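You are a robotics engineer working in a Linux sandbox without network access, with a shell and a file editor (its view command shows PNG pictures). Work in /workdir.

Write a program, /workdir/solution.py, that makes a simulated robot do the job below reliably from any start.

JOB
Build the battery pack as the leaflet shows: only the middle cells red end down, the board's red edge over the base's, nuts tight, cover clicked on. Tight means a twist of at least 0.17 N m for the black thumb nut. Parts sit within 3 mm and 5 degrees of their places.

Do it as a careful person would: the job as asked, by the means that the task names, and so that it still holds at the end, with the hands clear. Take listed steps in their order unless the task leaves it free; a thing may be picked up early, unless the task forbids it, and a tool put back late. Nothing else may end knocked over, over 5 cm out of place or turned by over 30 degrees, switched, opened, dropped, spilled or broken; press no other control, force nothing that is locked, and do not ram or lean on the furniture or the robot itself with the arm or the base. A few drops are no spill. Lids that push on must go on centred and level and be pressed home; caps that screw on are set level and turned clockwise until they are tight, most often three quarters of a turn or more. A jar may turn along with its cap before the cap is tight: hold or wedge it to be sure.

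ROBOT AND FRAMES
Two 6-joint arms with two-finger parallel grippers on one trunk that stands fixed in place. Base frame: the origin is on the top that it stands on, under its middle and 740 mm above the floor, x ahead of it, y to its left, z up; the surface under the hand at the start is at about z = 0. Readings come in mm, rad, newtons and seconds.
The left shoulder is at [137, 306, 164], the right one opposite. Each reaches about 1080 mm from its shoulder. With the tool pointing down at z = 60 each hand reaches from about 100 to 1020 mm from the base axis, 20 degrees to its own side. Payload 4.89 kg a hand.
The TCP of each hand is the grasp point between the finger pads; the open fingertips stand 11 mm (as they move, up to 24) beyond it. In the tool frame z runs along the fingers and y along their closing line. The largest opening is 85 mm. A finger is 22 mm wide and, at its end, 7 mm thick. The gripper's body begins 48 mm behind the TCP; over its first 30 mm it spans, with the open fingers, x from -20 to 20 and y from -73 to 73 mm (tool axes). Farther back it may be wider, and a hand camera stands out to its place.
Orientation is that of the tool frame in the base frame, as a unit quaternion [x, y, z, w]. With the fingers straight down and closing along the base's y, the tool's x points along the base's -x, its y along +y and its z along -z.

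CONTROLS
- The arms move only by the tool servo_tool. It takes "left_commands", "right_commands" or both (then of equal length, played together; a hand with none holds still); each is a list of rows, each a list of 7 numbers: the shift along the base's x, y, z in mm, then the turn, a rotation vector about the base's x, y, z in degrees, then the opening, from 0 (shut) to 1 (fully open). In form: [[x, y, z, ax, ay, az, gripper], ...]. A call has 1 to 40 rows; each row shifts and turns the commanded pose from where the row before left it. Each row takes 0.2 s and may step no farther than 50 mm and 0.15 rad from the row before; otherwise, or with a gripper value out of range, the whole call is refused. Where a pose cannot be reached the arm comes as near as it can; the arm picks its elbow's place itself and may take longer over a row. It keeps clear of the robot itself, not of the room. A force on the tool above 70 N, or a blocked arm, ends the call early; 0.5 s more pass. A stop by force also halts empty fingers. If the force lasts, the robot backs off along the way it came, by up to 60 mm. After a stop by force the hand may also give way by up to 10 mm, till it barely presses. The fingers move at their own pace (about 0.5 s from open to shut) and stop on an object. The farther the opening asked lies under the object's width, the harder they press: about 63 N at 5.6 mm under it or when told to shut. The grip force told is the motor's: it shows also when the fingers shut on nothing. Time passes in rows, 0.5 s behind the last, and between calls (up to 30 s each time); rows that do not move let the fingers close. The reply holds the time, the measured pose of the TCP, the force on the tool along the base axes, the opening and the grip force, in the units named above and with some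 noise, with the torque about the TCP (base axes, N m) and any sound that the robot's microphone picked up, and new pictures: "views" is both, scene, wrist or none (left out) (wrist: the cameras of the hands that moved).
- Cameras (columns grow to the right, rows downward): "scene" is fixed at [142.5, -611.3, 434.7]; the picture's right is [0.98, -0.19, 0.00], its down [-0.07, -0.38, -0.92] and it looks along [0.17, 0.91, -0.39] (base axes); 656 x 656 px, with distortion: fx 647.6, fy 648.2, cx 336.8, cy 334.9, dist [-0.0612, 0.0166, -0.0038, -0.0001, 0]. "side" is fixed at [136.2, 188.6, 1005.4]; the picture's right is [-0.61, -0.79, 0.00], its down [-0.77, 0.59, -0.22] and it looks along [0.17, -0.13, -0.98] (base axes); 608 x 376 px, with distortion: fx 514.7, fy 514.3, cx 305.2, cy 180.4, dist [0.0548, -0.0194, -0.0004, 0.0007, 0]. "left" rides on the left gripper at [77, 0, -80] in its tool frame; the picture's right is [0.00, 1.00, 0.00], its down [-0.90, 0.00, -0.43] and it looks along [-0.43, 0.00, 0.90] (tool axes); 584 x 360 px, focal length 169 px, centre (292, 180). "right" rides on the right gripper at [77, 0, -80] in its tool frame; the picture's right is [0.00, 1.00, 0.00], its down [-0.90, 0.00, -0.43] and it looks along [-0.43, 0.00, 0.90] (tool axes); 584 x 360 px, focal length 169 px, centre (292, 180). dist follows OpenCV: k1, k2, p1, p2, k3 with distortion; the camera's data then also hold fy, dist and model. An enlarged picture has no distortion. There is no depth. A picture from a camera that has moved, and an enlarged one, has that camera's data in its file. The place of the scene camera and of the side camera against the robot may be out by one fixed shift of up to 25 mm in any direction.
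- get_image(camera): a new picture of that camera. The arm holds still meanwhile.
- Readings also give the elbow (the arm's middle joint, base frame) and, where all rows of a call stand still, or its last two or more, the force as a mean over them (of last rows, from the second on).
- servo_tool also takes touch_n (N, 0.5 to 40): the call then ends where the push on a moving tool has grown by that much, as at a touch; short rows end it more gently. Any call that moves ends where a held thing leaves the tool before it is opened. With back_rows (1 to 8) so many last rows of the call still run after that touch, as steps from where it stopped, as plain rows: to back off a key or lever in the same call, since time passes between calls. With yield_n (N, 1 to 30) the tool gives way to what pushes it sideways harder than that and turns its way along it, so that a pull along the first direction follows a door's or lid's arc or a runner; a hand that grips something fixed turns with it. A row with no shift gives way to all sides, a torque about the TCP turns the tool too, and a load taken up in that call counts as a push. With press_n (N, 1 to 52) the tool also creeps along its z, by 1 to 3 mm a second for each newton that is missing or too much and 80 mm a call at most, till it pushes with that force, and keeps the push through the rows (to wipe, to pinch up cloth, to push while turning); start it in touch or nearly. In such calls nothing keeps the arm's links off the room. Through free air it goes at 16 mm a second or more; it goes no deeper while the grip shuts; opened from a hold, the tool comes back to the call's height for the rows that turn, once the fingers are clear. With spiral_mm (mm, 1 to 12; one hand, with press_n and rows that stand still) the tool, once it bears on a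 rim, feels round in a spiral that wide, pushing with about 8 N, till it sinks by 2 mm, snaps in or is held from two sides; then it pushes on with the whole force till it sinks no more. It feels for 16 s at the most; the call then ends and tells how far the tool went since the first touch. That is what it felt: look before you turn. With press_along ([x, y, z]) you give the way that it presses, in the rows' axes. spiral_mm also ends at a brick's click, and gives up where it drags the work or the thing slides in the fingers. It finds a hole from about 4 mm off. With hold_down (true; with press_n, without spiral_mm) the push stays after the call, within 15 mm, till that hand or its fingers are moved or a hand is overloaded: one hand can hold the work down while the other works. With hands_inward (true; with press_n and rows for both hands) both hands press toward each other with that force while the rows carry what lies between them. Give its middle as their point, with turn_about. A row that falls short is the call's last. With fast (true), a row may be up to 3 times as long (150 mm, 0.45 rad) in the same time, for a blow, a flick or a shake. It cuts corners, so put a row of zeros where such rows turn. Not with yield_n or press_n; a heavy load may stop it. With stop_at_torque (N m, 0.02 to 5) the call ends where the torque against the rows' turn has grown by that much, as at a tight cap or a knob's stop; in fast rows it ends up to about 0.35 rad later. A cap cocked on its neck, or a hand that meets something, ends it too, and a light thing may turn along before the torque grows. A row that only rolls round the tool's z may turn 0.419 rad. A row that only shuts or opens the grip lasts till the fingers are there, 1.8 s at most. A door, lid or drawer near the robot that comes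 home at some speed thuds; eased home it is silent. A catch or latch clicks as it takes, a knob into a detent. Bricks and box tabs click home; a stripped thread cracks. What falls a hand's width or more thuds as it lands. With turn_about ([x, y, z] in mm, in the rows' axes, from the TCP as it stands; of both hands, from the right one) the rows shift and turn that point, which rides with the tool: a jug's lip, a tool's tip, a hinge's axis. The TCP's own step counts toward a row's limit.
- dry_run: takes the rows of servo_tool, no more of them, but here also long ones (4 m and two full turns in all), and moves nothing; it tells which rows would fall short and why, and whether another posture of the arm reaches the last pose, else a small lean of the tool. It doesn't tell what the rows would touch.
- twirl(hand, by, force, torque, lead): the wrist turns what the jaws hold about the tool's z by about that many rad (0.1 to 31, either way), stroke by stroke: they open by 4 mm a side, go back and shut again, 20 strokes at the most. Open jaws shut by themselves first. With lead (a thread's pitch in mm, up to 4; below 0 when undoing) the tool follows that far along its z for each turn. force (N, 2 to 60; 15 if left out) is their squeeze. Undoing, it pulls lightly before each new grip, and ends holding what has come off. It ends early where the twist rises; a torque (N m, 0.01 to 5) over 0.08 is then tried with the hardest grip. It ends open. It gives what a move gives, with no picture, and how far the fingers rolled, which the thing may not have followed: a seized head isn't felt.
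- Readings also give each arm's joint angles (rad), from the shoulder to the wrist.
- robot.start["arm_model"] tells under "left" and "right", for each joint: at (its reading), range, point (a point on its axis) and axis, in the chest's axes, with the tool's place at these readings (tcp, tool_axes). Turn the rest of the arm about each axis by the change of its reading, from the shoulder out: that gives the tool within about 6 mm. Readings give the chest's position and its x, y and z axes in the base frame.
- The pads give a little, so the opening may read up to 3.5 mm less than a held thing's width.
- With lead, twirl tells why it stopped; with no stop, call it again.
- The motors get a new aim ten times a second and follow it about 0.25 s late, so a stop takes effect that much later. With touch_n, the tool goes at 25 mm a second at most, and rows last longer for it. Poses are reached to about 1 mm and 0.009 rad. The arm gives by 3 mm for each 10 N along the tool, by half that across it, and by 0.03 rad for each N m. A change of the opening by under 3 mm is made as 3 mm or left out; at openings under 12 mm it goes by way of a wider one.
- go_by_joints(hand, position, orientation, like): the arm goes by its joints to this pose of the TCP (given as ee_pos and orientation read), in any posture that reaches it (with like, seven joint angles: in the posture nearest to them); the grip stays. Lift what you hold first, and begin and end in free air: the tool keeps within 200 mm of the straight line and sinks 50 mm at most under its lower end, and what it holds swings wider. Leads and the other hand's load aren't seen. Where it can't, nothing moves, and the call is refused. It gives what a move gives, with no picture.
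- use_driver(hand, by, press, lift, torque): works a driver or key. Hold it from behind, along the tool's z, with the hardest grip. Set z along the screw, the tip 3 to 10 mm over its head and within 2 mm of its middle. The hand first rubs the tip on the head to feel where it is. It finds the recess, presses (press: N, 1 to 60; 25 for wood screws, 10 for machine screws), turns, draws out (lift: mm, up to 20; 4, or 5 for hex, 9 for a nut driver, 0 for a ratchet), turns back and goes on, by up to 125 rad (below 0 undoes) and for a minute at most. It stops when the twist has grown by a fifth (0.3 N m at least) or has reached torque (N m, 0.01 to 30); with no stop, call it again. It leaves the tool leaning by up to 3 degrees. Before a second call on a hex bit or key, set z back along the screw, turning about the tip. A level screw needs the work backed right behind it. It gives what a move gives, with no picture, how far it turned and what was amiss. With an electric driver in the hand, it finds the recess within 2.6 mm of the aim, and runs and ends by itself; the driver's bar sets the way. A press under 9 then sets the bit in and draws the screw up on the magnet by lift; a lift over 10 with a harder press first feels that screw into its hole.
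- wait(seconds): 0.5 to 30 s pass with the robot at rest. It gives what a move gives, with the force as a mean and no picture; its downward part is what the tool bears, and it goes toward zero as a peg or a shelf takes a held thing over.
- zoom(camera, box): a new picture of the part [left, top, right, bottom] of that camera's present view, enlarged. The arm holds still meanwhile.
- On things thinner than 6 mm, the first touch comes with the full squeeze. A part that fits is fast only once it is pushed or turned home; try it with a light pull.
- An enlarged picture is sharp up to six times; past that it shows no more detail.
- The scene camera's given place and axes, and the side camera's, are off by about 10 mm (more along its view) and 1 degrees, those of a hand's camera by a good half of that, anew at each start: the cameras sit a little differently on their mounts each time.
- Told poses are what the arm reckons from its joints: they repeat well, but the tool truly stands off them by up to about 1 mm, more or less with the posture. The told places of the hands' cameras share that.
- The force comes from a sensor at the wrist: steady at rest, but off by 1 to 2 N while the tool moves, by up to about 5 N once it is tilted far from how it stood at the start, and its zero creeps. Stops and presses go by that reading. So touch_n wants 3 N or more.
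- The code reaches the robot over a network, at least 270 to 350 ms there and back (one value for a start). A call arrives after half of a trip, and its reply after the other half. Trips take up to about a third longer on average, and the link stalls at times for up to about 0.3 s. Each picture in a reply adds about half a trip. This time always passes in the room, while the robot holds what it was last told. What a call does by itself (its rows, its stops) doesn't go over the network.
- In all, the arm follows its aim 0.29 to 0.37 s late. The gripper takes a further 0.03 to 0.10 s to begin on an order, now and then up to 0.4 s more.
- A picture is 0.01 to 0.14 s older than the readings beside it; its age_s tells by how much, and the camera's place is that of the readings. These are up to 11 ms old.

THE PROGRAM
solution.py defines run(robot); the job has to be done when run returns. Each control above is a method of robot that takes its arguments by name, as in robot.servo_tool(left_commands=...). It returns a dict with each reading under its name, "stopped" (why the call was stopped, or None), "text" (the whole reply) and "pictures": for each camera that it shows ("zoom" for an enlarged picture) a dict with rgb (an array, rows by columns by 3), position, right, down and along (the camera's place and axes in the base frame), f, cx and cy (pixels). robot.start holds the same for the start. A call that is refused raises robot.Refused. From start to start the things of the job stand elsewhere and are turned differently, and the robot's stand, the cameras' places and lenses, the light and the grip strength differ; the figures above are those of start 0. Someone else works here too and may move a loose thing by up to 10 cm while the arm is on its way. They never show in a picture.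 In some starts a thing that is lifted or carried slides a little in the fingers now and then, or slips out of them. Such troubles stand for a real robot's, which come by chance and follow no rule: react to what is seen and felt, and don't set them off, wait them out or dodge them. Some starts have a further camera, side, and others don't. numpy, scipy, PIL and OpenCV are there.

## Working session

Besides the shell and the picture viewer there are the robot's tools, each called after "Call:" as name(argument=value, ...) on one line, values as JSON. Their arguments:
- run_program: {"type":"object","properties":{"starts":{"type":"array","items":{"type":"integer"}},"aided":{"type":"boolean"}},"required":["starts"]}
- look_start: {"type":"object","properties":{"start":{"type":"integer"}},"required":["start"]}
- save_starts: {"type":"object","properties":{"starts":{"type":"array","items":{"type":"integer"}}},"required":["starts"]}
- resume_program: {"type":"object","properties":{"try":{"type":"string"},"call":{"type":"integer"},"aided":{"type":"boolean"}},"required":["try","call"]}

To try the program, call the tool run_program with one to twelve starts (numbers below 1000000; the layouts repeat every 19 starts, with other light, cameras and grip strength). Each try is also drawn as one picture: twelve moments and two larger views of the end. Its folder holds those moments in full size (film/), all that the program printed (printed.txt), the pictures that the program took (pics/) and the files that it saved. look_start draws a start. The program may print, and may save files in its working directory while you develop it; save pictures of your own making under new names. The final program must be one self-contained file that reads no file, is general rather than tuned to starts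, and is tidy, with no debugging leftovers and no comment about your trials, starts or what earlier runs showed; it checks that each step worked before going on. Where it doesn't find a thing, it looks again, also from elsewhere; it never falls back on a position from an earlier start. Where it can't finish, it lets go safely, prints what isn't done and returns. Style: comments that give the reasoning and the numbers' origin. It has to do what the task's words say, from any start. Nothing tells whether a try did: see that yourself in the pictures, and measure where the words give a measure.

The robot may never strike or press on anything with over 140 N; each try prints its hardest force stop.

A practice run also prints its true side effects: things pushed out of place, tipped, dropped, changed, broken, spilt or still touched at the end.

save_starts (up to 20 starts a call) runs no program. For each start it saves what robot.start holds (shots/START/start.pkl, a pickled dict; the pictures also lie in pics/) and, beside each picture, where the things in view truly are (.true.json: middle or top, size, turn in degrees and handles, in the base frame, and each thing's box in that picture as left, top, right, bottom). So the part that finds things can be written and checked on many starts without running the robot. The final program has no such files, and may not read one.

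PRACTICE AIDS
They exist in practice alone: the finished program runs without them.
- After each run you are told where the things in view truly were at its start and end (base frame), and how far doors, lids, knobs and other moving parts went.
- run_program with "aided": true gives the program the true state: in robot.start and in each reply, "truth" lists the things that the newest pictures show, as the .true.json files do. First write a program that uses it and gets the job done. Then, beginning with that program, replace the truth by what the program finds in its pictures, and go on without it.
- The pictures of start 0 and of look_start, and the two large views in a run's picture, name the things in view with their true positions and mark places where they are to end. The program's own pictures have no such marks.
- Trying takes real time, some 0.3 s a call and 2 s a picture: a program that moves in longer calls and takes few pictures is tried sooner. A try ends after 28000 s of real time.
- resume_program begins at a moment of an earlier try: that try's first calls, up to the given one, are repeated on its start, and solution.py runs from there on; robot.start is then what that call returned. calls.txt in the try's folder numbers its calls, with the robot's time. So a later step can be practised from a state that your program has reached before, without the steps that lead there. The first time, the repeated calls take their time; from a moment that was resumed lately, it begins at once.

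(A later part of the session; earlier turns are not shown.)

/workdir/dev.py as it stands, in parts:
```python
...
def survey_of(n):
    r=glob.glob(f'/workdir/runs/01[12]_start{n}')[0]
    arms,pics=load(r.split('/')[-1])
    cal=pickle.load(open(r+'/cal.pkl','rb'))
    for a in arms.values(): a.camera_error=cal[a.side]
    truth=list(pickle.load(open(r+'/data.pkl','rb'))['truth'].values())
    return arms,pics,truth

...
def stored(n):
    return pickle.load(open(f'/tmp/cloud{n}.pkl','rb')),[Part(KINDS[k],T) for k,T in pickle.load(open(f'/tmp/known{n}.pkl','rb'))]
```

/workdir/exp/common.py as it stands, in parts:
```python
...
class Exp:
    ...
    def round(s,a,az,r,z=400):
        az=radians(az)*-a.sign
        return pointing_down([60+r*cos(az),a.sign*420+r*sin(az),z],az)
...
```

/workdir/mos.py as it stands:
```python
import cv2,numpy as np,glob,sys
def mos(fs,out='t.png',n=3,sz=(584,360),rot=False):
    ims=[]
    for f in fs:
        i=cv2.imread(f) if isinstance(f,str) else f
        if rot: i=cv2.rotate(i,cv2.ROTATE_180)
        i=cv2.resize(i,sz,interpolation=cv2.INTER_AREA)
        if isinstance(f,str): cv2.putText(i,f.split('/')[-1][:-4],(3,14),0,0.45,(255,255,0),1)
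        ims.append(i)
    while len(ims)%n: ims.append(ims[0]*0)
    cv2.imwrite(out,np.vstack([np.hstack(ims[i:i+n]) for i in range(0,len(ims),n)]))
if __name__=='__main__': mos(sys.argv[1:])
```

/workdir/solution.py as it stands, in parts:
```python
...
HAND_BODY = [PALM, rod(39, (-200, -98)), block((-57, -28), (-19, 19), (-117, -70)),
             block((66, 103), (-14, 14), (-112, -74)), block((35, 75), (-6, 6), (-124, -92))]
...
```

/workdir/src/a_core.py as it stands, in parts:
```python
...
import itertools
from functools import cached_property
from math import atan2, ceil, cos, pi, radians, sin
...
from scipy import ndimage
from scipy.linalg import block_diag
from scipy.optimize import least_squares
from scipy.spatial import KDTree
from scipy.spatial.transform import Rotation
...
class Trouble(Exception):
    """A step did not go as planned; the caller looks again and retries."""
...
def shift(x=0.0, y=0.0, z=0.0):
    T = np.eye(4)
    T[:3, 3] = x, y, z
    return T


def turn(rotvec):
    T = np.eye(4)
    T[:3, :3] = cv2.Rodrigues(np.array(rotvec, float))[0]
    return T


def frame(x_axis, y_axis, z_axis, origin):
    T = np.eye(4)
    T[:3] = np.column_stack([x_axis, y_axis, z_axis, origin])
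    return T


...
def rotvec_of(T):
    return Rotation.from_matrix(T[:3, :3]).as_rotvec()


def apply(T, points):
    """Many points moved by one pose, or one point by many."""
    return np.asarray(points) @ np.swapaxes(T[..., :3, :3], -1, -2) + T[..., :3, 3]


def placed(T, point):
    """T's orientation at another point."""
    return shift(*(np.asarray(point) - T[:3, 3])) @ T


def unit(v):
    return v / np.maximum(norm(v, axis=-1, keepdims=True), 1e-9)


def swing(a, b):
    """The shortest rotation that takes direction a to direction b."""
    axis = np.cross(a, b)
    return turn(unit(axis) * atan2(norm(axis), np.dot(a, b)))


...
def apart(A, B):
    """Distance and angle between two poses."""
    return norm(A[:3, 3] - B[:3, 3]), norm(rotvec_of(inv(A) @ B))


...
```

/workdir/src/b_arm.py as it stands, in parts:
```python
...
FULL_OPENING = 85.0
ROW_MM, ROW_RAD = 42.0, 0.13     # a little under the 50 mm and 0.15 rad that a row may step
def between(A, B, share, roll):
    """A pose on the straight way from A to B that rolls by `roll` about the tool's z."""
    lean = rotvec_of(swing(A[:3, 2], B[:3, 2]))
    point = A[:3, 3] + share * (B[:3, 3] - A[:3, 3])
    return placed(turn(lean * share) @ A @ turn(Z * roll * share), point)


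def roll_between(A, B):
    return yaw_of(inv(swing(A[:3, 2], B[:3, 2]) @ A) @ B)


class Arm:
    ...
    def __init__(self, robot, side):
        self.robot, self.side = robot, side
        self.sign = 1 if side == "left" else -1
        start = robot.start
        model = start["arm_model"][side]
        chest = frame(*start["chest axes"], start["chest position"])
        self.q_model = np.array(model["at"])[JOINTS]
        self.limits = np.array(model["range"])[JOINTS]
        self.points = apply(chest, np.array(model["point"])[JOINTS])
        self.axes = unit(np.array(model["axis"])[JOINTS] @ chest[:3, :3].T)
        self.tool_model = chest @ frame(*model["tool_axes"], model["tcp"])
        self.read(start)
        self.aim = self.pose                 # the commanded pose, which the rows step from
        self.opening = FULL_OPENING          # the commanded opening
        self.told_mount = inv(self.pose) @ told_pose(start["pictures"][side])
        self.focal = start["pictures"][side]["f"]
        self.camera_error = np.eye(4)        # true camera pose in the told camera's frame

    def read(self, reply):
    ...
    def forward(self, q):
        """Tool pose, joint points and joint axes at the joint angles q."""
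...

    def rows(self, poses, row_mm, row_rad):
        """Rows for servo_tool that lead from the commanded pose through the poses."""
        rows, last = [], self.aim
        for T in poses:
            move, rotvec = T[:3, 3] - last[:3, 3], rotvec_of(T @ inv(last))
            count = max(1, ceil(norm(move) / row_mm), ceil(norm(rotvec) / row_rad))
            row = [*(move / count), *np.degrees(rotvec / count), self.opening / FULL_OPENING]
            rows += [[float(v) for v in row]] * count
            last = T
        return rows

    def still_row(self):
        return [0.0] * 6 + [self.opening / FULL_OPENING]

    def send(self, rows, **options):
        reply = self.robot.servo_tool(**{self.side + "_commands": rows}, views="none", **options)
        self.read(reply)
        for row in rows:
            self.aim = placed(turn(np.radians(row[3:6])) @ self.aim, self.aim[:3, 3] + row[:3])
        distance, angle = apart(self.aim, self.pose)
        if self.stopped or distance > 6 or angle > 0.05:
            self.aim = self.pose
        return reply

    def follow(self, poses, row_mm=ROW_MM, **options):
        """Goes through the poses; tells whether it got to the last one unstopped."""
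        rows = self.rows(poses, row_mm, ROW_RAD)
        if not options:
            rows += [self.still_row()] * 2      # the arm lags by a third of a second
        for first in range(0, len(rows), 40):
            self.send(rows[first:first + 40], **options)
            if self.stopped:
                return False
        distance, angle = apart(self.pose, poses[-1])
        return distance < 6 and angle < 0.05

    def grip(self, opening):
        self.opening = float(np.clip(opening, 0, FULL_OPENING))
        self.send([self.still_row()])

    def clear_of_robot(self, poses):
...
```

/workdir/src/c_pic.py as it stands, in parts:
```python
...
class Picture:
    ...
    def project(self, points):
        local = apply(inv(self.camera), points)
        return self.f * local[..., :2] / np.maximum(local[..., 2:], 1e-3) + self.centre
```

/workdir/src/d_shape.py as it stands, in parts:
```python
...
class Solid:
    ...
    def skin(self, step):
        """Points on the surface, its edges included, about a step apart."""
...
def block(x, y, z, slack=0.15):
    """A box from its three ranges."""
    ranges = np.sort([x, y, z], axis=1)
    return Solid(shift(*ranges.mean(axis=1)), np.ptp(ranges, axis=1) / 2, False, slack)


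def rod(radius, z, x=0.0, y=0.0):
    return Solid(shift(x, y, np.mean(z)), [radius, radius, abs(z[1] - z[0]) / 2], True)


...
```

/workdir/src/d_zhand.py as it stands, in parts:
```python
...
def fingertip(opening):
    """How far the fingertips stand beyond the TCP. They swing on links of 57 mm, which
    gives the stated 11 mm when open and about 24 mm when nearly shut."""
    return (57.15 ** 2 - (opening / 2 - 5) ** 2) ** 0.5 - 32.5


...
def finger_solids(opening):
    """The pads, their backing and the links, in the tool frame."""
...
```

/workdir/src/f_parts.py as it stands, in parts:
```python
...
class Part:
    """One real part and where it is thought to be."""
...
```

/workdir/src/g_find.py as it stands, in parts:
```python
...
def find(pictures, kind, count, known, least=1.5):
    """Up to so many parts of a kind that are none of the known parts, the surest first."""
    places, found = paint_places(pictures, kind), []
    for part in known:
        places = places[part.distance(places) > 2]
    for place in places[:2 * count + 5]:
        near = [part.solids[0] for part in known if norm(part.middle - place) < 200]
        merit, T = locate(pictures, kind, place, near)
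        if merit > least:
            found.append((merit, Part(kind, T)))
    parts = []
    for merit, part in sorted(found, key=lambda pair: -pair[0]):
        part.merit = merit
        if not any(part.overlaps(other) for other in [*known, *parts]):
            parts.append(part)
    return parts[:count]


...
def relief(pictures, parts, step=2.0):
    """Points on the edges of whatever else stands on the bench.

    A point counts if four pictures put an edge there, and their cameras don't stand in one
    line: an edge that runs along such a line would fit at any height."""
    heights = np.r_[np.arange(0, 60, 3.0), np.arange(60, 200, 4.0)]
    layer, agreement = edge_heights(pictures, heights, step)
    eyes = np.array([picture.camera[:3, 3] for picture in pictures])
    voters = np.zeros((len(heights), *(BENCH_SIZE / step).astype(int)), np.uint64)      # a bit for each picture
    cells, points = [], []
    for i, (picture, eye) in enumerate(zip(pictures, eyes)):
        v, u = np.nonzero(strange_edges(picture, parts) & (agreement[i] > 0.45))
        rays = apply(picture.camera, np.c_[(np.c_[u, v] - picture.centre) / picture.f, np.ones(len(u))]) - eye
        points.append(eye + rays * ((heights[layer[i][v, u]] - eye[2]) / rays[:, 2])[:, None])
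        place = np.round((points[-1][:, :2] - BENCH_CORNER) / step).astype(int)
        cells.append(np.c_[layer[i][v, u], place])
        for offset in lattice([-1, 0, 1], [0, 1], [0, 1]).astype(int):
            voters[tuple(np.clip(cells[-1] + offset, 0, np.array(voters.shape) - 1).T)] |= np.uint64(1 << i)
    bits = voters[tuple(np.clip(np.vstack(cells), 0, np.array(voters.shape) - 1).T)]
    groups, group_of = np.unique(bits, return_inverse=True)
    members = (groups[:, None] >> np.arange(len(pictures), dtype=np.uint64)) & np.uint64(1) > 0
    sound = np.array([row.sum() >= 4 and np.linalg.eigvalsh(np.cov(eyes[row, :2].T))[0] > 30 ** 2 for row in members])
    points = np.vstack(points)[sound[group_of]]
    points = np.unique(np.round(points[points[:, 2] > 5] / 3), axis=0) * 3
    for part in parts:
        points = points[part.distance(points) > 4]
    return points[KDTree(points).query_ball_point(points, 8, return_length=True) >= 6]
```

View /workdir/t.png

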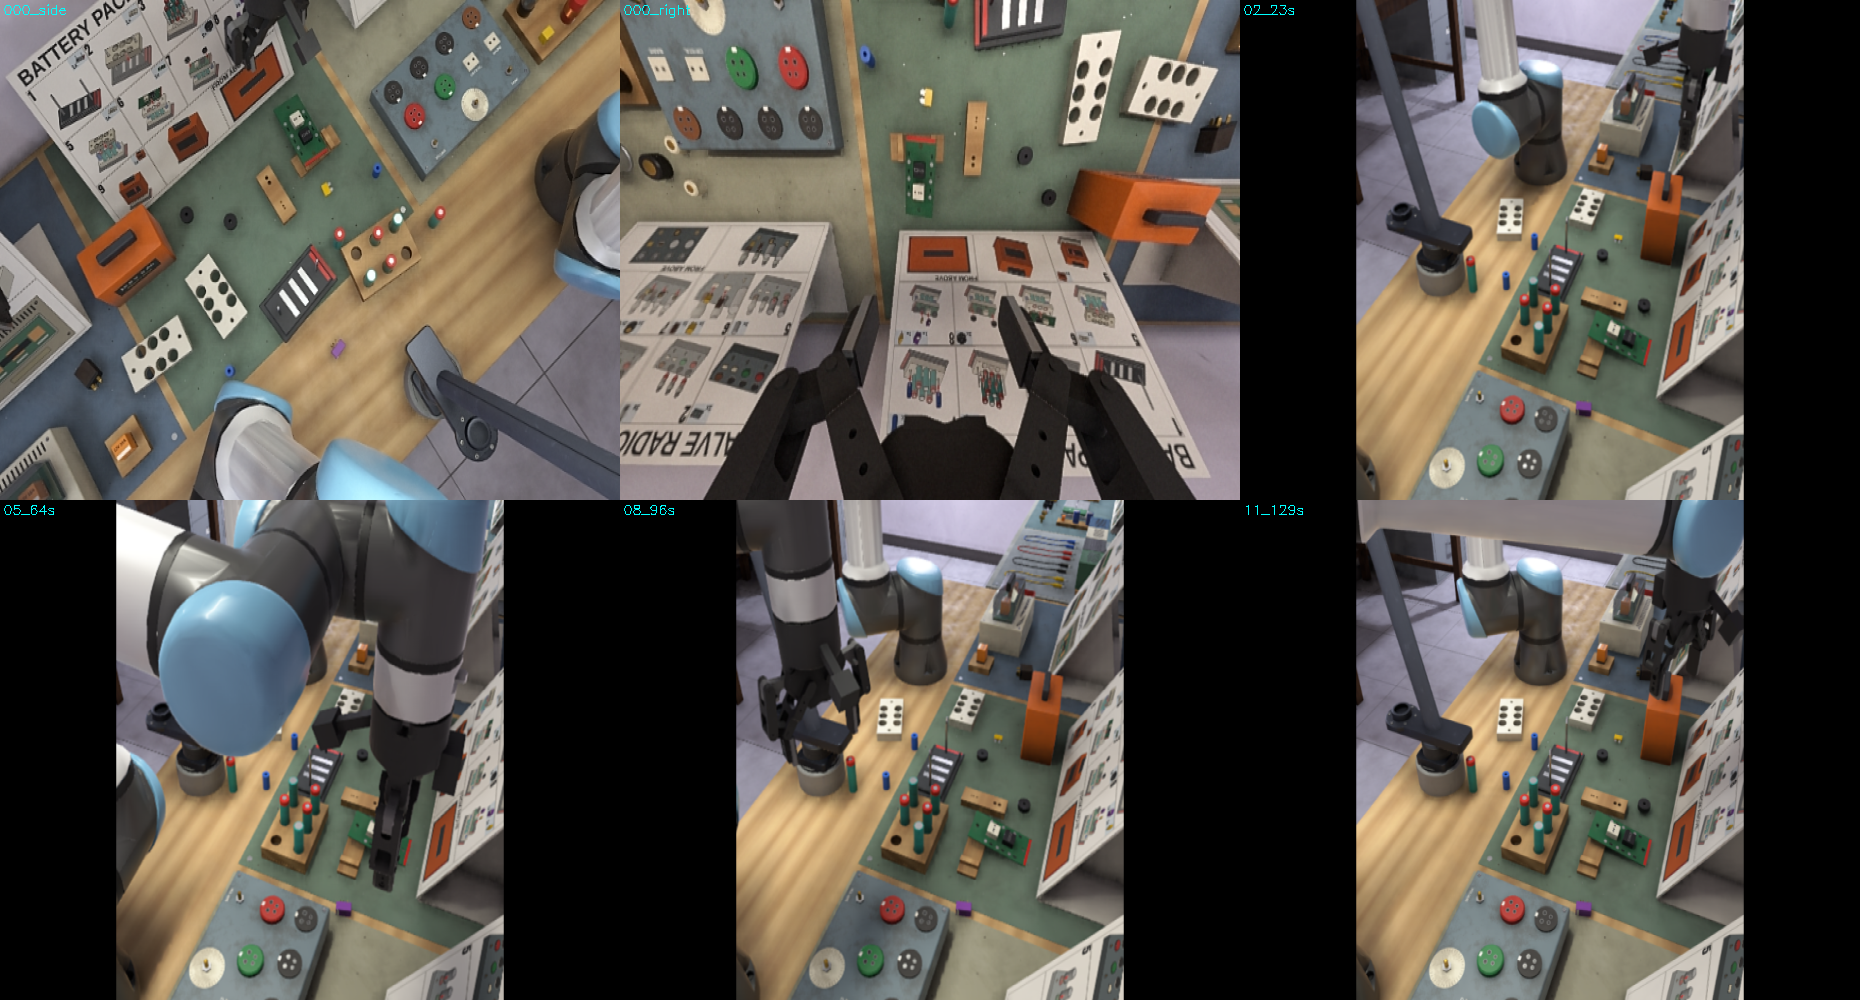

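```bash
cd /workdir && cat > /tmp/gh.py <<'E'
import sys;sys.path.insert(0,'/workdir')
from dev import *
from scipy.sparse.csgraph import connected_components
for n in range(19,38):
    cl,kn=stored(n)
    t=KDTree(cl);k,lab=connected_components(t.sparse_distance_matrix(t,15,output_type='coo_matrix')>0)
    out=[]
    for i in range(k):
        p=cl[lab==i];c=p.mean(0)
        if c[0]<520 and -400<c[1]<480 and len(p)<150: out.append(f'{len(p)}@({c[0]:.0f},{c[1]:.0f},{p[:,2].min():.0f}-{p[:,2].max():.0f})')
    print(n,len(cl),' '.join(out))
E
python /tmp/gh.py
```

```text
19 15452 17@(-44,-75,12-18) 97@(-4,39,39-63) 6@(-24,-18,15-18) 10@(-13,-37,45-57) 5@(-14,32,21-24) 7@(-11,14,105-108) 7@(-3,28,84-87) 10@(1,-55,6-9) 12@(30,-38,75-81) 9@(30,28,87-93) 9@(36,41,6-9) 1@(45,-336,12-12) 4@(54,14,6-9) 115@(73,2,84-111) 6@(73,14,39-42) 24@(78,9,6-12) 21@(113,-361,6-6) 22@(103,-380,84-87) 46@(119,367,6-9) 76@(110,-371,21-42) 53@(114,376,21-45) 15@(123,462,27-33) 17@(136,444,6-9) 15@(173,-17,9-21) 1@(171,42,15-15) 7@(190,-171,6-9) 20@(194,-24,21-27) 56@(212,-391,6-12) 26@(210,-269,6-9) 17@(213,-309,6-15) 6@(252,297,6-9) 5@(453,-299,144-156)
20 14258 83@(2,43,45-60) 22@(21,-37,72-96) 16@(36,-35,6-9) 9@(33,41,6-9) 8@(37,-27,54-57) 105@(72,3,81-105) 44@(76,3,6-12) 44@(108,372,21-51) 28@(117,-374,24-39) 38@(123,-372,6-9) 10@(121,467,6-9) 42@(135,390,6-9) 18@(195,192,6-9) 69@(211,-341,6-12) 7@(213,-253,6-12) 4@(280,356,6-6) 123@(400,-57,6-15)
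21 13944 10@(-25,32,24-27) 67@(9,41,48-75) 35@(21,-40,63-81) 7@(13,-52,6-9) 6@(32,45,6-9) 70@(63,-9,6-21) 9@(57,-342,6-9) 115@(72,2,84-105) 13@(114,473,6-9) 27@(111,373,21-30) 21@(116,-371,27-39) 42@(123,-372,6-9) 49@(125,376,6-15) 26@(117,467,24-48) 74@(212,-344,6-15) 12@(213,-253,6-12) 4@(333,182,6-6) 15@(366,-224,9-15) 8@(396,-370,144-147) 4@(396,-322,144-147) 16@(398,-92,6-9) 57@(442,-44,6-12) 96@(456,-167,6-18)
22 19204 9@(-20,32,24-30) 69@(3,44,42-63) 15@(14,-53,6-9) 47@(33,49,6-24) 41@(22,-35,72-96) 7@(34,-203,6-12) 20@(36,32,72-93) 49@(50,-4,6-12) 10@(44,16,45-51) 121@(72,2,84-105) 35@(81,4,6-12) 56@(105,-369,24-63) 54@(124,467,6-21) 39@(109,374,21-30) 116@(136,-381,6-15) 6@(137,212,6-9) 6@(137,398,6-6) 11@(175,285,6-12) 8@(195,460,6-9) 11@(235,477,96-105) 7@(258,89,6-9) 39@(276,449,84-93) 12@(324,79,6-9) 6@(337,470,159-165) 8@(364,-206,9-12) 23@(368,-356,147-153) 10@(394,401,123-132) 6@(394,423,105-111) 4@(394,448,123-123) 7@(398,459,153-156) 29@(422,355,24-54) 1@(420,87,6-6) 39@(427,439,180-192) 17@(432,-367,147-153) 51@(445,355,69-87) 5@(432,440,21-24) 64@(469,350,105-147) 10@(470,466,45-54) 13@(475,405,132-144) 44@(485,442,117-129) 45@(496,398,153-183) 36@(498,432,141-156) 9@(499,-75,123-129) 9@(497,70,144-147)
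23 14449 20@(-23,32,21-27) 15@(-18,-28,9-27) 11@(-11,-42,54-69) 94@(4,40,48-81) 14@(10,-54,6-9) 18@(28,-39,75-84) 7@(30,9,21-30) 6@(47,-24,6-9) 12@(53,6,6-9) 106@(72,3,81-105) 19@(77,7,6-9) 11@(101,-379,84-87) 15@(100,-362,45-57) 35@(109,373,21-30) 53@(115,-374,24-39) 36@(125,-372,6-9) 95@(130,388,6-12) 28@(119,468,6-12) 22@(121,466,27-45) 47@(210,-341,6-12) 35@(238,-229,6-18) 16@(252,193,6-9) 24@(314,-216,15-24) 9@(316,235,12-15) 2@(327,-112,27-27) 7@(374,-218,18-21) 7@(382,61,6-6) 18@(391,-193,6-12) 1@(396,-375,147-147) 70@(435,-72,6-12) 77@(437,-170,6-9)
24 16055 9@(-29,15,9-15) 16@(-19,32,24-30) 6@(-13,-34,27-30) 87@(9,41,45-81) 28@(26,-36,72-96) 8@(29,-40,39-45) 14@(46,-25,6-9) 111@(72,1,81-105) 44@(107,374,21-30) 44@(123,373,6-9) 10@(106,477,6-24) 15@(117,-365,6-6) 26@(112,-373,24-30) 9@(123,466,6-9) 5@(134,443,6-6) 3@(188,356,6-6) 2@(208,-288,6-6) 14@(267,392,6-15) 3@(287,439,6-6) 10@(322,166,6-9) 51@(344,50,63-75) 24@(406,1,9-18) 8@(439,8,9-12) 125@(462,-389,12-21) 5@(462,-276,144-147) 9@(462,-243,144-147)
25 17655 23@(-34,-190,36-42) 20@(-23,-22,6-18) 78@(-8,40,39-72) 69@(9,-38,45-87) 13@(-8,23,81-87) 54@(21,-52,6-18) 8@(9,368,24-27) 39@(26,50,6-21) 8@(25,37,69-72) 6@(28,-352,9-15) 6@(33,-38,42-45) 8@(33,35,42-48) 20@(49,-16,6-12) 1@(51,18,6-6) 145@(72,2,84-105) 8@(71,-20,42-48) 12@(70,42,24-33) 55@(76,6,6-15) 94@(118,-368,6-12) 13@(102,-380,87-87) 7@(94,-72,6-9) 29@(95,-38,6-15) 129@(108,-369,21-54) 94@(109,371,24-69) 9@(137,111,6-9) 13@(193,282,6-12) 53@(210,-345,6-15) 18@(428,98,6-9) 2@(453,-370,153-153) 14@(454,-336,153-153)
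26 19192 88@(0,42,24-63) 22@(-13,-42,45-60) 35@(26,51,6-18) 17@(27,-38,72-84) 14@(32,28,87-93) 1@(36,-39,6-6) 4@(36,-21,57-60) 10@(43,-342,6-15) 1@(48,-18,6-6) 1@(54,6,6-6) 123@(72,2,81-105) 8@(98,-376,84-87) 43@(110,-372,21-30) 53@(113,376,21-45) 32@(123,370,6-12) 13@(119,465,24-33) 57@(137,-378,6-12) 19@(134,455,6-15) 17@(140,410,6-9) 7@(168,-315,105-108) 9@(169,-285,105-108) 62@(197,-274,6-18) 10@(184,467,36-42) 45@(198,466,6-18) 17@(282,-6,6-9) 9@(364,-360,147-153) 69@(472,353,6-12) 6@(430,-396,144-144) 2@(435,-362,147-147) 9@(472,472,42-51) 7@(489,319,6-9) 11@(496,457,63-72) 143@(508,-101,39-54)
27 15554 9@(-16,32,27-30) 2@(-18,-33,27-30) 54@(16,-37,57-96) 81@(8,44,39-63) 26@(32,49,6-21) 14@(32,28,87-93) 10@(33,-62,27-33) 4@(37,-25,54-57) 6@(37,38,72-75) 6@(43,-32,6-9) 55@(72,7,6-21) 106@(73,2,84-105) 5@(97,348,9-12) 68@(114,-370,24-48) 30@(110,372,21-36) 40@(117,469,6-39) 43@(126,-373,6-12) 42@(135,389,6-9) 5@(207,-310,108-111) 6@(236,412,93-96) 18@(277,239,6-12) 7@(287,-303,6-12) 14@(312,238,6-9) 12@(314,-223,21-27) 17@(338,455,105-117) 8@(343,-226,69-75) 16@(346,-187,48-54) 7@(348,-210,57-60) 9@(362,459,6-9) 10@(380,-8,6-6) 95@(509,432,45-72)
28 13971 91@(12,42,42-81) 38@(19,-37,69-96) 43@(41,-20,6-12) 16@(27,47,6-18) 3@(29,-39,42-45) 128@(72,2,81-105) 14@(76,25,6-12) 11@(76,-8,6-9) 72@(115,368,6-33) 30@(123,-372,6-9) 23@(119,464,24-33) 4@(127,-376,36-39) 61@(211,-342,6-15) 11@(300,-218,18-21) 90@(446,-34,6-12) 14@(491,403,6-6)
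29 18216 123@(-0,42,27-63) 19@(-13,-38,48-57) 23@(27,48,6-18) 17@(25,-37,72-81) 27@(36,32,72-93) 7@(30,-43,6-6) 6@(32,-38,39-45) 21@(52,-340,6-15) 6@(48,14,48-51) 5@(52,-18,6-9) 128@(73,4,81-105) 4@(81,-30,6-9) 7@(81,26,6-9) 63@(131,-376,6-9) 28@(111,-372,24-30) 39@(120,461,27-39) 19@(136,447,6-12) 6@(141,136,6-6) 6@(168,-278,105-108) 6@(183,-279,15-18) 12@(332,153,6-9) 6@(342,214,6-9) 11@(364,-374,144-147) 20@(364,-327,144-147) 8@(378,94,6-9) 8@(472,334,117-120) 11@(484,476,81-87) 7@(513,-283,6-6)
30 20155 120@(-1,41,27-63) 6@(-11,-34,42-48) 21@(3,29,75-87) 37@(24,-36,72-96) 14@(31,46,6-12) 23@(37,33,75-93) 14@(38,-36,6-9) 3@(46,25,6-6) 127@(73,0,81-108) 16@(82,-30,6-9) 12@(82,8,6-9) 39@(123,-375,6-9) 42@(110,376,21-30) 35@(109,-372,24-33) 47@(128,382,6-9) 10@(120,469,6-9) 37@(137,-4,6-12) 8@(124,466,39-45) 7@(136,439,6-6) 13@(179,14,72-75) 60@(342,-41,6-18) 14@(364,-225,147-156) 10@(392,-55,6-9) 15@(432,-254,147-156) 9@(515,387,117-120)
31 20548 6@(-34,22,12-15) 96@(-8,39,39-63) 29@(-9,-42,45-60) 7@(-6,-32,96-99) 4@(2,28,81-81) 9@(17,-57,6-12) 18@(26,-39,75-84) 9@(29,-7,21-27) 31@(43,-32,6-12) 18@(34,32,84-93) 25@(44,37,6-21) 41@(55,-343,6-12) 116@(72,-1,87-105) 15@(84,18,6-15) 16@(87,-26,6-12) 25@(100,-379,84-99) 78@(128,-380,6-12) 116@(107,-370,21-48) 79@(108,372,21-63) 6@(107,208,6-12) 45@(119,365,6-15) 79@(127,461,6-39) 8@(141,-354,6-12) 12@(166,-318,105-111) 4@(324,188,6-6) 14@(337,9,6-21) 2@(438,96,6-9) 35@(455,473,6-27) 17@(517,-232,6-9)
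32 16391 95@(5,43,39-81) 2@(-20,-24,12-12) 54@(14,-39,57-84) 44@(26,53,6-18) 18@(32,15,21-42) 22@(64,-6,6-21) 128@(72,2,84-105) 30@(77,26,12-36) 69@(124,376,6-15) 31@(114,379,21-42) 45@(113,-372,21-30) 29@(123,466,6-12) 12@(115,470,27-30) 2@(138,-86,6-6) 11@(181,123,6-9) 66@(211,-386,6-12) 8@(302,-60,6-9) 14@(435,33,6-9) 4@(443,128,6-9)
33 16203 14@(-19,-30,12-30) 82@(5,45,42-63) 9@(-10,-35,45-48) 4@(2,30,81-84) 6@(15,-36,69-72) 29@(28,50,6-21) 33@(33,32,72-93) 1@(33,-36,45-45) 4@(41,20,42-48) 5@(49,-341,6-9) 7@(48,-20,6-9) 100@(72,5,81-105) 45@(76,18,6-15) 71@(124,374,6-15) 34@(106,373,21-33) 44@(116,-372,24-42) 51@(126,-373,6-12) 26@(120,462,27-36) 7@(127,377,39-45) 19@(137,439,6-9) 22@(146,-180,6-12) 3@(188,-181,6-6) 1@(198,81,12-12) 6@(212,-360,6-12) 9@(230,267,6-9) 5@(336,478,105-108) 18@(343,165,9-15) 6@(363,453,33-36) 12@(398,153,6-9) 6@(396,-390,144-147) 3@(419,302,6-6) 6@(500,426,24-24)
34 14635 11@(-21,32,24-30) 10@(-14,-41,54-60) 90@(13,41,39-93) 8@(14,-36,69-72) 9@(29,46,6-9) 1@(45,-24,6-6) 6@(47,17,48-51) 48@(74,6,6-21) 118@(72,5,84-105) 10@(99,366,42-57) 34@(116,-372,24-42) 31@(111,376,21-33) 24@(125,-372,6-9) 30@(125,374,6-15) 18@(121,463,27-36) 17@(134,445,6-9) 45@(212,-339,6-15) 6@(238,-290,147-153) 12@(432,87,6-9) 14@(474,-128,9-15) 13@(487,403,6-6)
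35 16397 59@(14,43,45-75) 24@(23,-36,75-96) 10@(26,-44,6-9) 2@(28,14,24-24) 5@(45,-26,6-6) 15@(52,8,6-9) 119@(72,1,84-108) 78@(124,376,6-12) 49@(114,375,24-39) 30@(120,468,6-12) 14@(112,-372,24-30) 27@(115,466,24-33) 7@(125,-376,6-6) 9@(195,274,6-15) 82@(211,-333,6-15) 6@(214,243,6-6) 3@(236,-287,147-147) 45@(294,197,6-9) 10@(288,-10,6-9) 24@(346,174,6-9) 7@(418,110,6-9) 16@(448,172,6-12) 12@(506,477,48-60)
36 15563 72@(-6,41,42-63) 9@(28,-40,75-84) 3@(32,44,6-6) 2@(33,-34,42-42) 6@(46,14,45-48) 132@(72,1,81-99) 24@(76,13,27-39) 14@(103,-384,81-84) 61@(108,-371,18-33) 15@(105,351,6-9) 30@(110,372,21-30) 11@(119,466,27-33) 3@(128,376,6-6) 11@(131,457,6-9) 59@(212,-335,6-9) 16@(212,-270,6-6) 10@(376,91,6-9) 94@(402,-220,6-24) 8@(437,106,6-6) 6@(461,-394,141-144) 27@(468,-64,6-12) 7@(486,60,27-33)
37 16347 7@(-33,-39,12-18) 13@(-19,31,24-27) 58@(1,45,45-60) 44@(16,-38,57-96) 12@(12,-52,6-12) 38@(25,54,6-24) 8@(25,358,36-42) 17@(33,-32,39-57) 6@(32,28,93-93) 6@(35,9,30-33) 91@(64,1,6-27) 14@(57,-343,6-9) 127@(72,3,81-105) 9@(102,-378,87-87) 58@(109,-368,24-51) 69@(113,375,21-42) 91@(127,-372,6-12) 49@(113,470,6-33) 71@(128,380,6-15) 6@(136,436,6-6) 22@(146,-74,6-12) 62@(158,113,6-15) 19@(200,52,12-15) 53@(212,-344,6-15) 10@(213,-257,6-12) 7@(214,458,6-6) 10@(229,-279,15-21)
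```

```bash
cd /workdir && cat > /tmp/gh.py <<'E'
import sys;sys.path.insert(0,'/workdir')
from dev import *
P=np.vstack([stored(n)[0] for n in range(19,38)])
P=P[(P[:,0]<130)&(abs(P[:,1])<90)]
im=np.zeros((2,600,700),np.float32)
for x,y,z in P:
    im[0,int(np.clip(599-z*3,0,599)),int(np.clip((x+80)*3,0,699))]+=1
    if z>70: im[1,int(np.clip(300-y*3,0,599)),int(np.clip((x+80)*3,0,699))]+=1
im=np.hstack([cv2.dilate(i,np.ones((8,8))) for i in im]);im=np.uint8(np.clip(im*12,0,255))
for k in range(-80,150,20):
    for o in(0,700): cv2.putText(im,str(k),(o+(k+80)*3-8,20),0,.4,255)
for k in range(0,200,20): cv2.putText(im,str(k),(0,599-k*3),0,.4,255)
for k in range(-80,100,20): cv2.putText(im,str(k),(700,300-k*3),0,.4,255)
arms,pics,truth=survey_of(31)
ps=sorted(pics,key=lambda p:norm(p.project(np.array([50,0,60.]))-[292,180]))[:3]
row=np.hstack([cv2.resize(p.rgb[...,::-1],(467,288)) for p in ps])[:,:1400]
cv2.imwrite('t.png',np.vstack([np.dstack([im]*3),row]))
E
python /tmp/gh.py
```

```text
(no output)
```

View /workdir/t.png

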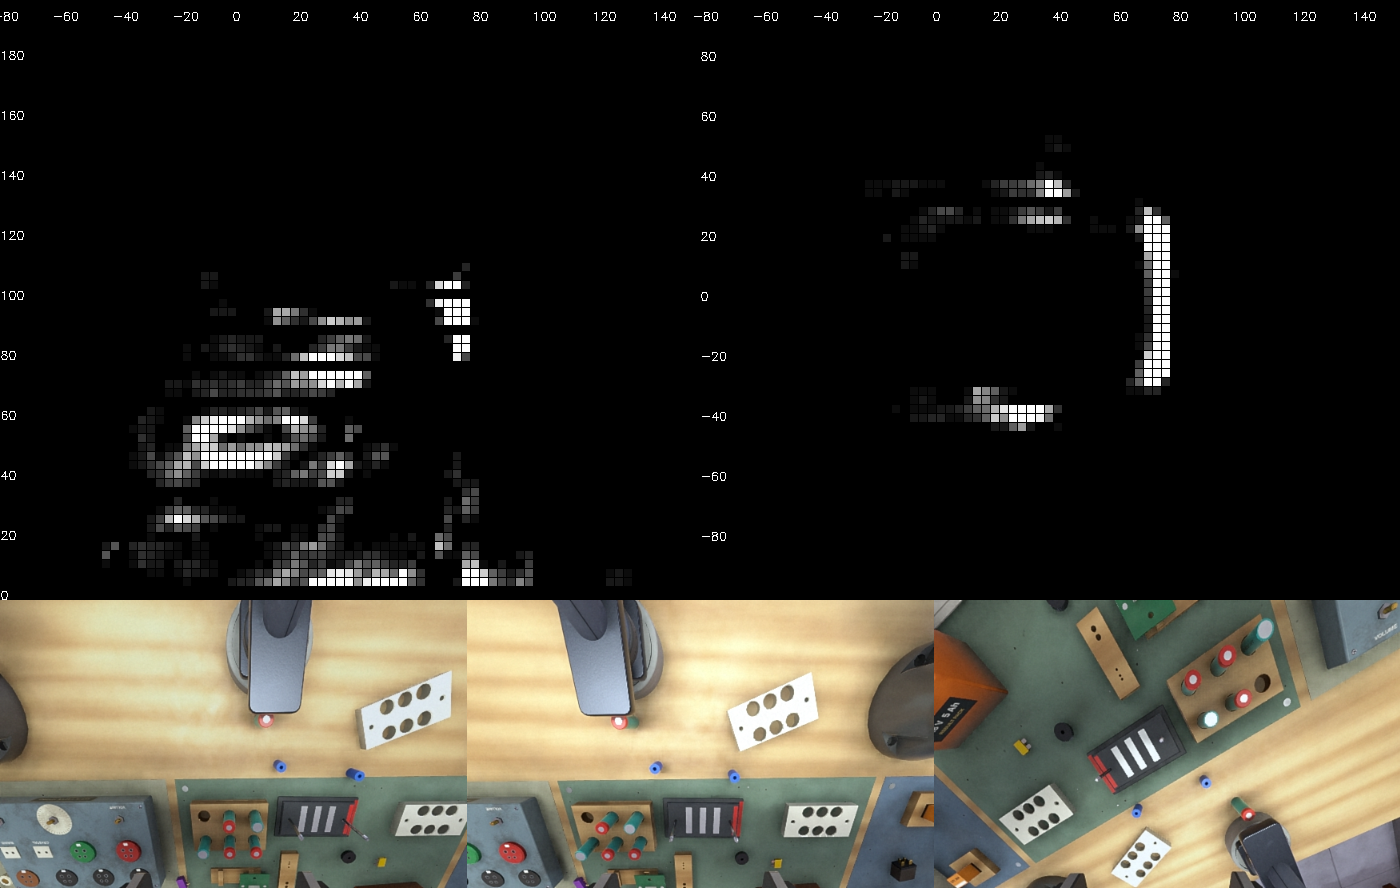

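```bash
cd /workdir
python - <<'E'
import re
p='src/b_arm.py';s=open(p).read()
s=s.replace("""        self.aim = self.pose                 # the commanded pose, which the rows step from
""","")
a=s.index("    def rows(self");
s=s[:a]+'''    def rows(self, poses, row_mm, row_rad):
        """Rows for servo_tool that lead from the measured pose through the poses."""
        rows, last = [], self.pose
        for T in poses:
            move, rotvec = T[:3, 3] - last[:3, 3], rotvec_of(T @ inv(last))
            count = max(1, ceil(norm(move) / row_mm), ceil(norm(rotvec) / row_rad))
            row = [*(move / count), *np.degrees(rotvec / count), self.opening / FULL_OPENING]
            rows += [[float(v) for v in row]] * count
            last = T
        return rows

    def still(self, count):
        return [[0.0] * 6 + [self.opening / FULL_OPENING]] * count

    def send(self, rows, **options):
        """Plays the rows; tells whether nothing stopped them."""
        for first in range(0, len(rows), 40):
            commands = {self.side + "_commands": rows[first:first + 40]}
            self.read(self.robot.servo_tool(**commands, views="none", **options))
            if self.stopped:
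                return False
        return True

    def follow(self, poses, row_mm=ROW_MM):
        """Goes through the poses in free air."""
        self.send(self.rows(poses, row_mm, ROW_RAD) + self.still(2))      # the arm lags by 1/3 s
        distance, angle = apart(self.pose, poses[-1])
        if self.stopped or distance > 8 or angle > 0.06:
            raise Trouble(f"the {self.side} arm did not get through: {self.stopped or 'it fell short'}")

    def feel_to(self, T, force, row_mm=4.0):
        """Goes toward T till the push has grown by the force; tells whether it got there."""
        return self.send(self.rows([T], row_mm, 0.03) + self.still(1), touch_n=force)

    def grip(self, opening):
        self.opening = float(np.clip(opening, 0, FULL_OPENING))
        self.send(self.still(1))

    def clear_of_robot(self, poses):
        """Asks the robot whether this way keeps clear of its own body and other arm."""
        rows = self.rows(poses, 1e4, 1.5)
        try:
            reply = self.robot.dry_run(**{self.side + "_commands": rows})
        except self.robot.Refused:
            return False
        return "fall short" not in reply["text"]


'''
open(p,'w').write(s)
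p='src/g_find.py';s=open(p).read()
s=s.replace("""    return points[KDTree(points).query_ball_point(points, 8, return_length=True) >= 6]
""","""    points = points[KDTree(points).query_ball_point(points, 8, return_length=True) >= 6]
    # Shadows' edges and chance agreements make small clusters that belong to nothing.
    tree = KDTree(points)
    _, cluster = connected_components(tree.sparse_distance_matrix(tree, 15, output_type="coo_matrix"))
    return points[np.bincount(cluster)[cluster] > 25]
""")
s=s.replace("        part.merit = merit\n","")
open(p,'w').write(s)
p='src/a_core.py';s=open(p).read()
s=s.replace("""from scipy.linalg import block_diag
from scipy.optimize import least_squares
""","""from scipy.sparse.csgraph import connected_components
""").replace("from functools import cached_property","from functools import cached_property, lru_cache")
s=s.replace('''def unit(v):''','''def raised(T, height):
    return shift(z=height) @ T


def unit(v):''')
open(p,'w').write(s)
E
cat > src/h_plan.py <<'E'
# ---------------------------------------------------------------------------------------
# Grasps
# ---------------------------------------------------------------------------------------

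class Grasp:
    """A way to hold a part.

    tips: the point between the fingertips, in the part's frame. The fingers point along
    -up, leaning by so many degrees about the line along which they close. A part is seated
    only from a firm grasp; the others serve to stand it up or to get it out of a corner."""

    def __init__(self, tips, closing, width, lean, up, firm, flip):
        along = apply(turn(closing * radians(lean)), -up)
        closing = -closing if flip else closing
        self.T = frame(np.cross(closing, along), closing, along, tips) @ shift(z=-fingertip(width))
        self.width, self.lean, self.firm = width, abs(lean), firm


def grasps(tips, closing, width, leans=(0,), up=Z, firm=True):
    return [Grasp(tips, closing, width, lean, up, firm, flip) for lean in leans for flip in (False, True)]


def corner_grasps(corner, width, leans):
    """Grasps for a flat plug that lies on its side. The fingers lean, so that a quarter turn
    brings its pins down. `corner` is the (x, z) of the pads' corner next to the bench."""
    return [grasp for side in (-1, 1) for lean in leans
            for grasp in grasps((side * (corner[0] + 11 * cos(radians(lean))), 0, corner[1] - 11 * sin(radians(lean))),
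                                Y, width, [side * lean])]


SLANTS = (-45, -30, 30, 45)
GRASPS = {
    HOLDER: [g for x in (0, -20, 20) for up in (Z, -Z) for g in grasps((x, 0, 9 - 5 * up[2]), Y, 58, up=up)],
    # Only 15 mm of a cell: the inner finger has to fit between the two rows of cells.
    CELL: [g for z, up in ((50, Z), (15, -Z)) for g in grasps((0, 0, z), Y, 18, up=up)
           + grasps((0, 0, z - 4 * up[2]), Y, 18, SLANTS + (60,), up, firm=False)],
    SPACER: [g for z, up in ((17, Z), (12, -Z)) for g in grasps((0, 0, z), Y, 15, up=up)
             + grasps((1.5, 0, z), Y, 15, (45,), up, firm=False)],
    # The board is thin, so it is held by its two sockets.
    BOARD: grasps((0, 0, 3.8), Y, 22),
    NUT: grasps((0, 0, 8.5), Y, 25),
    MODULE: corner_grasps((-4.5, 11), 26, (45, 35, 55)) + grasps((0, 0, 4), Y, 26),
    FUSE: corner_grasps((-2, 9.5), 19, (35, 45, 55)) + grasps((0, 0, 3), Y, 19),
    COVER: grasps((0, 0, 113.5), Y, 14) + [g for side in (-1, 1) for lean in (45, 60, 75, 90)
                                           for g in grasps((0, 3 * side, 124 - 4 * cos(radians(lean))), X, 68,
                                                           [side * lean], firm=False)],
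}


def twins(kind):
    """The moves of a part that leave it as it was. Holders and spacers have two like ends."""
    count = kind.symmetry or 12
    spins = [turn(Z * 2 * pi * i / count) for i in range(count)]
    if kind in (HOLDER, SPACER):
        spins += [shift(z=2 * kind.middle[2]) @ turn(Y * pi) @ T for T in spins]
    return spins


@lru_cache(64)
def hand_skin(opening, step):
    """Points on the gripper, closest together on the pads."""
    fingers = finger_solids(opening)
    pads = fingers[0:2] + fingers[5:7]
    return np.vstack([solid.skin(step if solid in pads else 1.5 * step) for solid in fingers]
                     + [solid.skin(3 * step) for solid in HAND_BODY])


# ---------------------------------------------------------------------------------------
# The bench, and ways across it
# ---------------------------------------------------------------------------------------

# The trunk's foot, its plate and its pole, and the two arms' feet.
ROBOT_BODY = [rod(50, (0, 80)), block((-75, 77), (-29, 29), (79, 107)), block((-150, 25), (-25, 25), (105, 700)),
              rod(80, (0, 240), 60, 420), rod(80, (0, 240), 60, -420)]
HUB = np.array([330, 200, 0])      # over the middle of the bench, on an arm's own side
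AMPLE = 15.0                       # more room than this is no better


class Bench:
    """All that is known of what stands on the bench."""

    def __init__(self):
        self.parts, self.columns = [], KDTree([[0, 0, 0]])

    def set_relief(self, points):
        for solid in ROBOT_BODY:
            points = points[solid.distance(points) > 8]
        # What reaches the top of the relief is a leaflet, which leans on to 270 mm.
        points = np.r_[points, points[points[:, 2] > 165] + [20, 0, 45], points[points[:, 2] > 165] + [40, 0, 90]]
        # Only edges are seen, so all that lies under one counts as solid.
        columns = [points[points[:, 2] > z] * [1, 1, 0] + z * Z for z in np.arange(4, 290, 5)]
        self.columns = KDTree(np.unique(np.round(np.vstack([points, *columns]) / 2), axis=0) * 2)

    def distances(self, points, but, reach):
        """For each point, how far it is from anything but the bench top and the given parts."""
        distances = np.minimum(self.columns.query(points, distance_upper_bound=reach)[0], reach)
        solids = [solid for part in self.parts if part not in but for solid in part.solids]
        low, high = points.min(axis=0), points.max(axis=0)
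        for solid in solids + ROBOT_BODY:
            size = abs(solid.T[:3, :3]) @ solid.half + reach
            middle = solid.T[:3, 3]
            if (middle - size < high).all() and (middle + size > low).all():
                near = (abs(points - middle) < size).all(axis=1)
                distances[near] = np.minimum(distances[near], solid.distance(points[near]))
        return distances

    def room(self, points, but=()):
        return self.distances(points, but, AMPLE).min()

    def arm_room(self, arm, q, but=()):
        """The room round the arm's shoulder, forearm and wrist, taken as balls."""
        joints = arm.forward(q)[1]
        centres = np.array([joints[1], (joints[2] + joints[3]) / 2, *joints[3:5]])
        radii = np.array([75, 50, 62, 62])
        distances = self.distances(centres[1:], but, 100), self.shoulder_distance(centres[0], but)
        return min(distances[1] - radii[0], (np.minimum(distances[0], centres[1:, 2]) - radii[1:]).min())

    def shoulder_distance(self, centre, but):
        parts = [part.distance(centre[None])[0] for part in self.parts if part not in but]
        return min([self.columns.query(centre)[0], *parts])

    def route(self, arm, start, q, goal, load=None, but=()):
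        """The lowest free way up, across and down, as poses and joint angles, or None.

        load: points on what the hand holds, in the tool frame. Low ways come first, as
        what slips out of the fingers then doesn't fall far."""
        body = hand_skin(round(arm.opening), 7)
        body = body if load is None else np.r_[body, load]
        depth = max(T[2, 3] - apply(T, body)[:, 2].min() for T in (start, goal))
        for height, by_hub in itertools.product((0, 105, 150, 200, 290), (False, True)):
            z = max(height + depth, start[2, 3], goal[2, 3])
            corners = [placed(T, [*T[:2, 3], z]) for T in (start, goal)]
            if by_hub:
                corners.insert(1, placed(swing(start[:3, 2], -Z) @ start, HUB * [1, arm.sign, 1] + z * Z))
            way, last, angles = [], start, q
            for corner in [*corners, goal]:
                line = arm.line(last, angles, corner)
                if line is None:
                    break
                way, (last, angles) = way + line, line[-1]
            else:
                if self.passable(arm, [(start, q), *way], body, z, but):
                    return way
        return None

    def passable(self, arm, way, body, z, but):
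        """Whether a way has room: ample on its level stretch, less where it starts and ends."""
        for (A, _), (B, q) in zip(way, way[1:]):
            level = min(A[2, 3], B[2, 3]) > z - 1
            if apart(A, B) > (1, 0) or apart(A, B)[1] > 0.02:
                poses = np.array([between(A, B, share, roll_between(A, B)) for share in (0.25, 0.5, 0.75, 1)])
                points = np.vstack([apply(T, body) for T in poses])
                if min(self.room(points, but), points[:, 2].min()) < (10 if level else 2):
                    return False
                if self.arm_room(arm, q, but) < 3:
                    return False
        return True


E
python - <<'E'
from dev import *
print(len(hand_skin(30,2.5)),len(hand_skin(30,7)))
for k,gs in GRASPS.items(): print(k.name,len(gs))
g=GRASPS[FUSE][0];print(g.T, apply(g.T,[[11,0,fingertip(19)],[-11,0,fingertip(19)]]))
g=GRASPS[COVER][2];print(g.T, apply(g.T,[[11,0,fingertip(68)],[-11,0,fingertip(68)]]))
g=GRASPS[SPACER][2];print(g.T, apply(g.T,[[11,0,fingertip(15)],[-11,0,fingertip(15)]]))
E
```

```text
6132 942
holder 12
cell 24
spacer 8
board 2
nut 2
module 14
fuse 14
cover 18
[[ -0.82   0.     0.57 -21.05]
 [  0.     1.     0.     0.  ]
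 [ -0.57   0.    -0.82  23.24]
 [  0.     0.     0.     1.  ]] [[-16.02   0.    -3.12]
 [  2.     0.     9.5 ]]
[[  0.     1.     0.     0.  ]
 [  0.71   0.    -0.71   8.84]
 [ -0.71   0.    -0.71 133.01]
 [  0.     0.     0.     1.  ]] [[  0.     4.78 113.39]
 [  0.   -10.78 128.95]]
[[-0.71  0.   -0.71 18.89]
 [ 0.    1.    0.    0.  ]
 [ 0.71  0.   -0.71 34.39]
 [ 0.    0.    0.    1.  ]] [[-6.28  0.   24.78]
 [ 9.28  0.    9.22]]
```

```bash
cd /workdir && python - <<'E'
p='src/h_plan.py';s=open(p).read()
a=s.index("GRASPS = {");b=s.index("def twins")
s=s[:a]+'''GRASPS = {
    HOLDER: [grasp for x in (0, -20, 20) for grasp in grasps((x, 0, 4), Y, 58)],
    # Only 15 mm of a cell: the inner finger has to fit between the two rows of cells.
    CELL: [grasp for z, up in ((50, Z), (15, -Z)) for grasp in grasps((0, 0, z), Y, 18, up=up)
           + grasps((0, 0, z - 4 * up[2]), Y, 18, (45, 30, 60), up, firm=False)],
    SPACER: grasps((0, 0, 17), Y, 15) + grasps((1.5, 0, 17), Y, 15, [45], firm=False),
    # The board is thin, so it is held by its two sockets.
    BOARD: grasps((0, 0, 3.8), Y, 22),
    NUT: grasps((0, 0, 8.5), Y, 25),
    MODULE: corner_grasps((-4.5, 11), 26, (45, 35, 55)) + grasps((0, 0, 4), Y, 26),
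    FUSE: corner_grasps((-2, 9.5), 19, (35, 45, 55)) + grasps((0, 0, 3), Y, 19),
    COVER: grasps((0, 0, 113.5), Y, 14) + [
        grasp for lean in (45, 60, 75, 90) for side in (-1, 1)
        for grasp in grasps((0, 2 * side, 124 - 4 * cos(radians(lean))), X, 68, [side * lean], firm=False)],
}


'''+s[b:]
s=s.replace("SLANTS = (-45, -30, 30, 45)\n","")
a=s.index("    def arm_room");b=s.index("    def route")
s=s[:a]+'''    def arm_room(self, arm, q, but=()):
        """The room round the arm's shoulder, forearm and wrist, taken as balls."""
        joints = arm.forward(q)[1]
        centres = np.array([joints[1], (joints[2] + joints[3]) / 2, *joints[3:5]])
        return (np.minimum(self.distances(centres, but, 90), centres[:, 2]) - [75, 50, 62, 62]).min()

'''+s[b:]
s=s.replace("rod(80, (0, 240), 60, 420), rod(80, (0, 240), 60, -420)]","rod(80, (0, 100), 60, 420), rod(80, (0, 100), 60, -420)]")
s=s.replace("if apart(A, B) > (1, 0) or apart(A, B)[1] > 0.02:","if not np.allclose(A, B, atol=0.01):")
s=s.rstrip()+'''

    def stance(self, part, pose, grasp, margins):
        """How the hand can stand to take or leave a part at a pose, or None.

        margins: by how much the fingers may open, widest first."""
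        tool = pose @ grasp.T
        # The camera has to look down on the part, and the fingers must not point upward.
        if tool[2, 2] > 0.1 or apply(tool, hand_skin(grasp.width, 7))[:, 2].min() < 0.3:
            return None
        play, opening = 0.5, None
        for margin in margins:
            wide = min(grasp.width + margin, FULL_OPENING)
            room = self.room(apply(tool, hand_skin(wide, 2.5)), [part])
            if min(room, margin / 2) > play:
                play, opening = min(room, margin / 2), wide
            if room > margin / 2 or room < -margin / 2 - 2:
                break
        if opening is None:
            return None
        # The way out leads straight up, or from under an overhang first to the side.
        body = np.r_[apply(tool, hand_skin(opening, 7)), apply(pose, part.kind.skin[::3])]
        for aside in (0 * Z, 6 * Z - 45 * unit(tool[:3, 2] * [1, 1, 0])):
            if all(solid.distance(body + aside + height * Z).min() > 2 for solid in ROBOT_BODY for height in (0, 30, 60)):
                return Stance(pose, grasp, opening, play + room / 10, aside)
        return None

    def stances(self, part, pose, grasp, margins):
        found = (self.stance(part, pose @ twin, grasp, margins) for twin in twins(part.kind))
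        return sorted(filter(None, found), key=lambda stance: -stance.play)


class Stance:
    """The hand at a part: the part's pose, the grasp, the fingers' opening, the play that
    this leaves, and the shift by which the hand first leaves."""

    def __init__(self, pose, grasp, opening, play, aside):
        self.pose, self.grasp, self.opening, self.play, self.aside = pose, grasp, opening, play, aside

    @property
    def tool(self):
        return self.pose @ self.grasp.T

    def above(self, height):
        return shift(*self.aside + height * Z) @ self.tool


'''
open(p,'w').write(s)
E
python - <<'E'
from dev import *
for k,gs in GRASPS.items():
    p=Part(k,np.eye(4));out=[]
    for g in gs[::2]:
        r=[]
        for o in (g.width,min(85,g.width+20)):
            fs=finger_solids(o);pts=np.vstack([s.skin(2) for s in fs[2:5]+fs[7:]+HAND_BODY+(fs[:2]+fs[5:7] if o>g.width else [])])
            r.append(p.distance(apply(g.T,pts)).min())
        out.append(f'{g.lean}:{r[0]:.1f}/{r[1]:.1f}')
    print(k.name,out)
E
```

```text
holder ['0:22.4/10.0', '0:22.4/10.0', '0:22.4/10.0']
cell ['0:21.4/10.0', '45:19.0/10.0', '30:17.6/10.0', '60:21.5/10.0', '0:21.4/10.0', '45:19.0/10.0', '30:17.6/10.0', '60:21.5/10.0']
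spacer ['0:24.4/10.0', '45:25.2/10.0']
board ['0:27.2/4.2']
nut ['0:28.9/10.0']
module ['45:26.2/10.0', '35:27.3/10.0', '55:25.3/10.0', '45:26.2/10.0', '35:27.3/10.0', '55:25.3/10.0', '0:26.4/10.0']
fuse ['35:30.8/10.0', '45:30.5/10.0', '55:30.5/10.0', '35:30.8/10.0', '45:30.5/10.0', '55:30.5/10.0', '0:26.4/10.0']
cover ['0:19.0/3.7', '45:22.4/6.7', '45:22.4/6.7', '60:13.2/4.5', '60:13.2/4.5', '75:4.1/2.9', '75:4.1/2.9', '90:-0.9/2.0', '90:-0.9/2.0']
```

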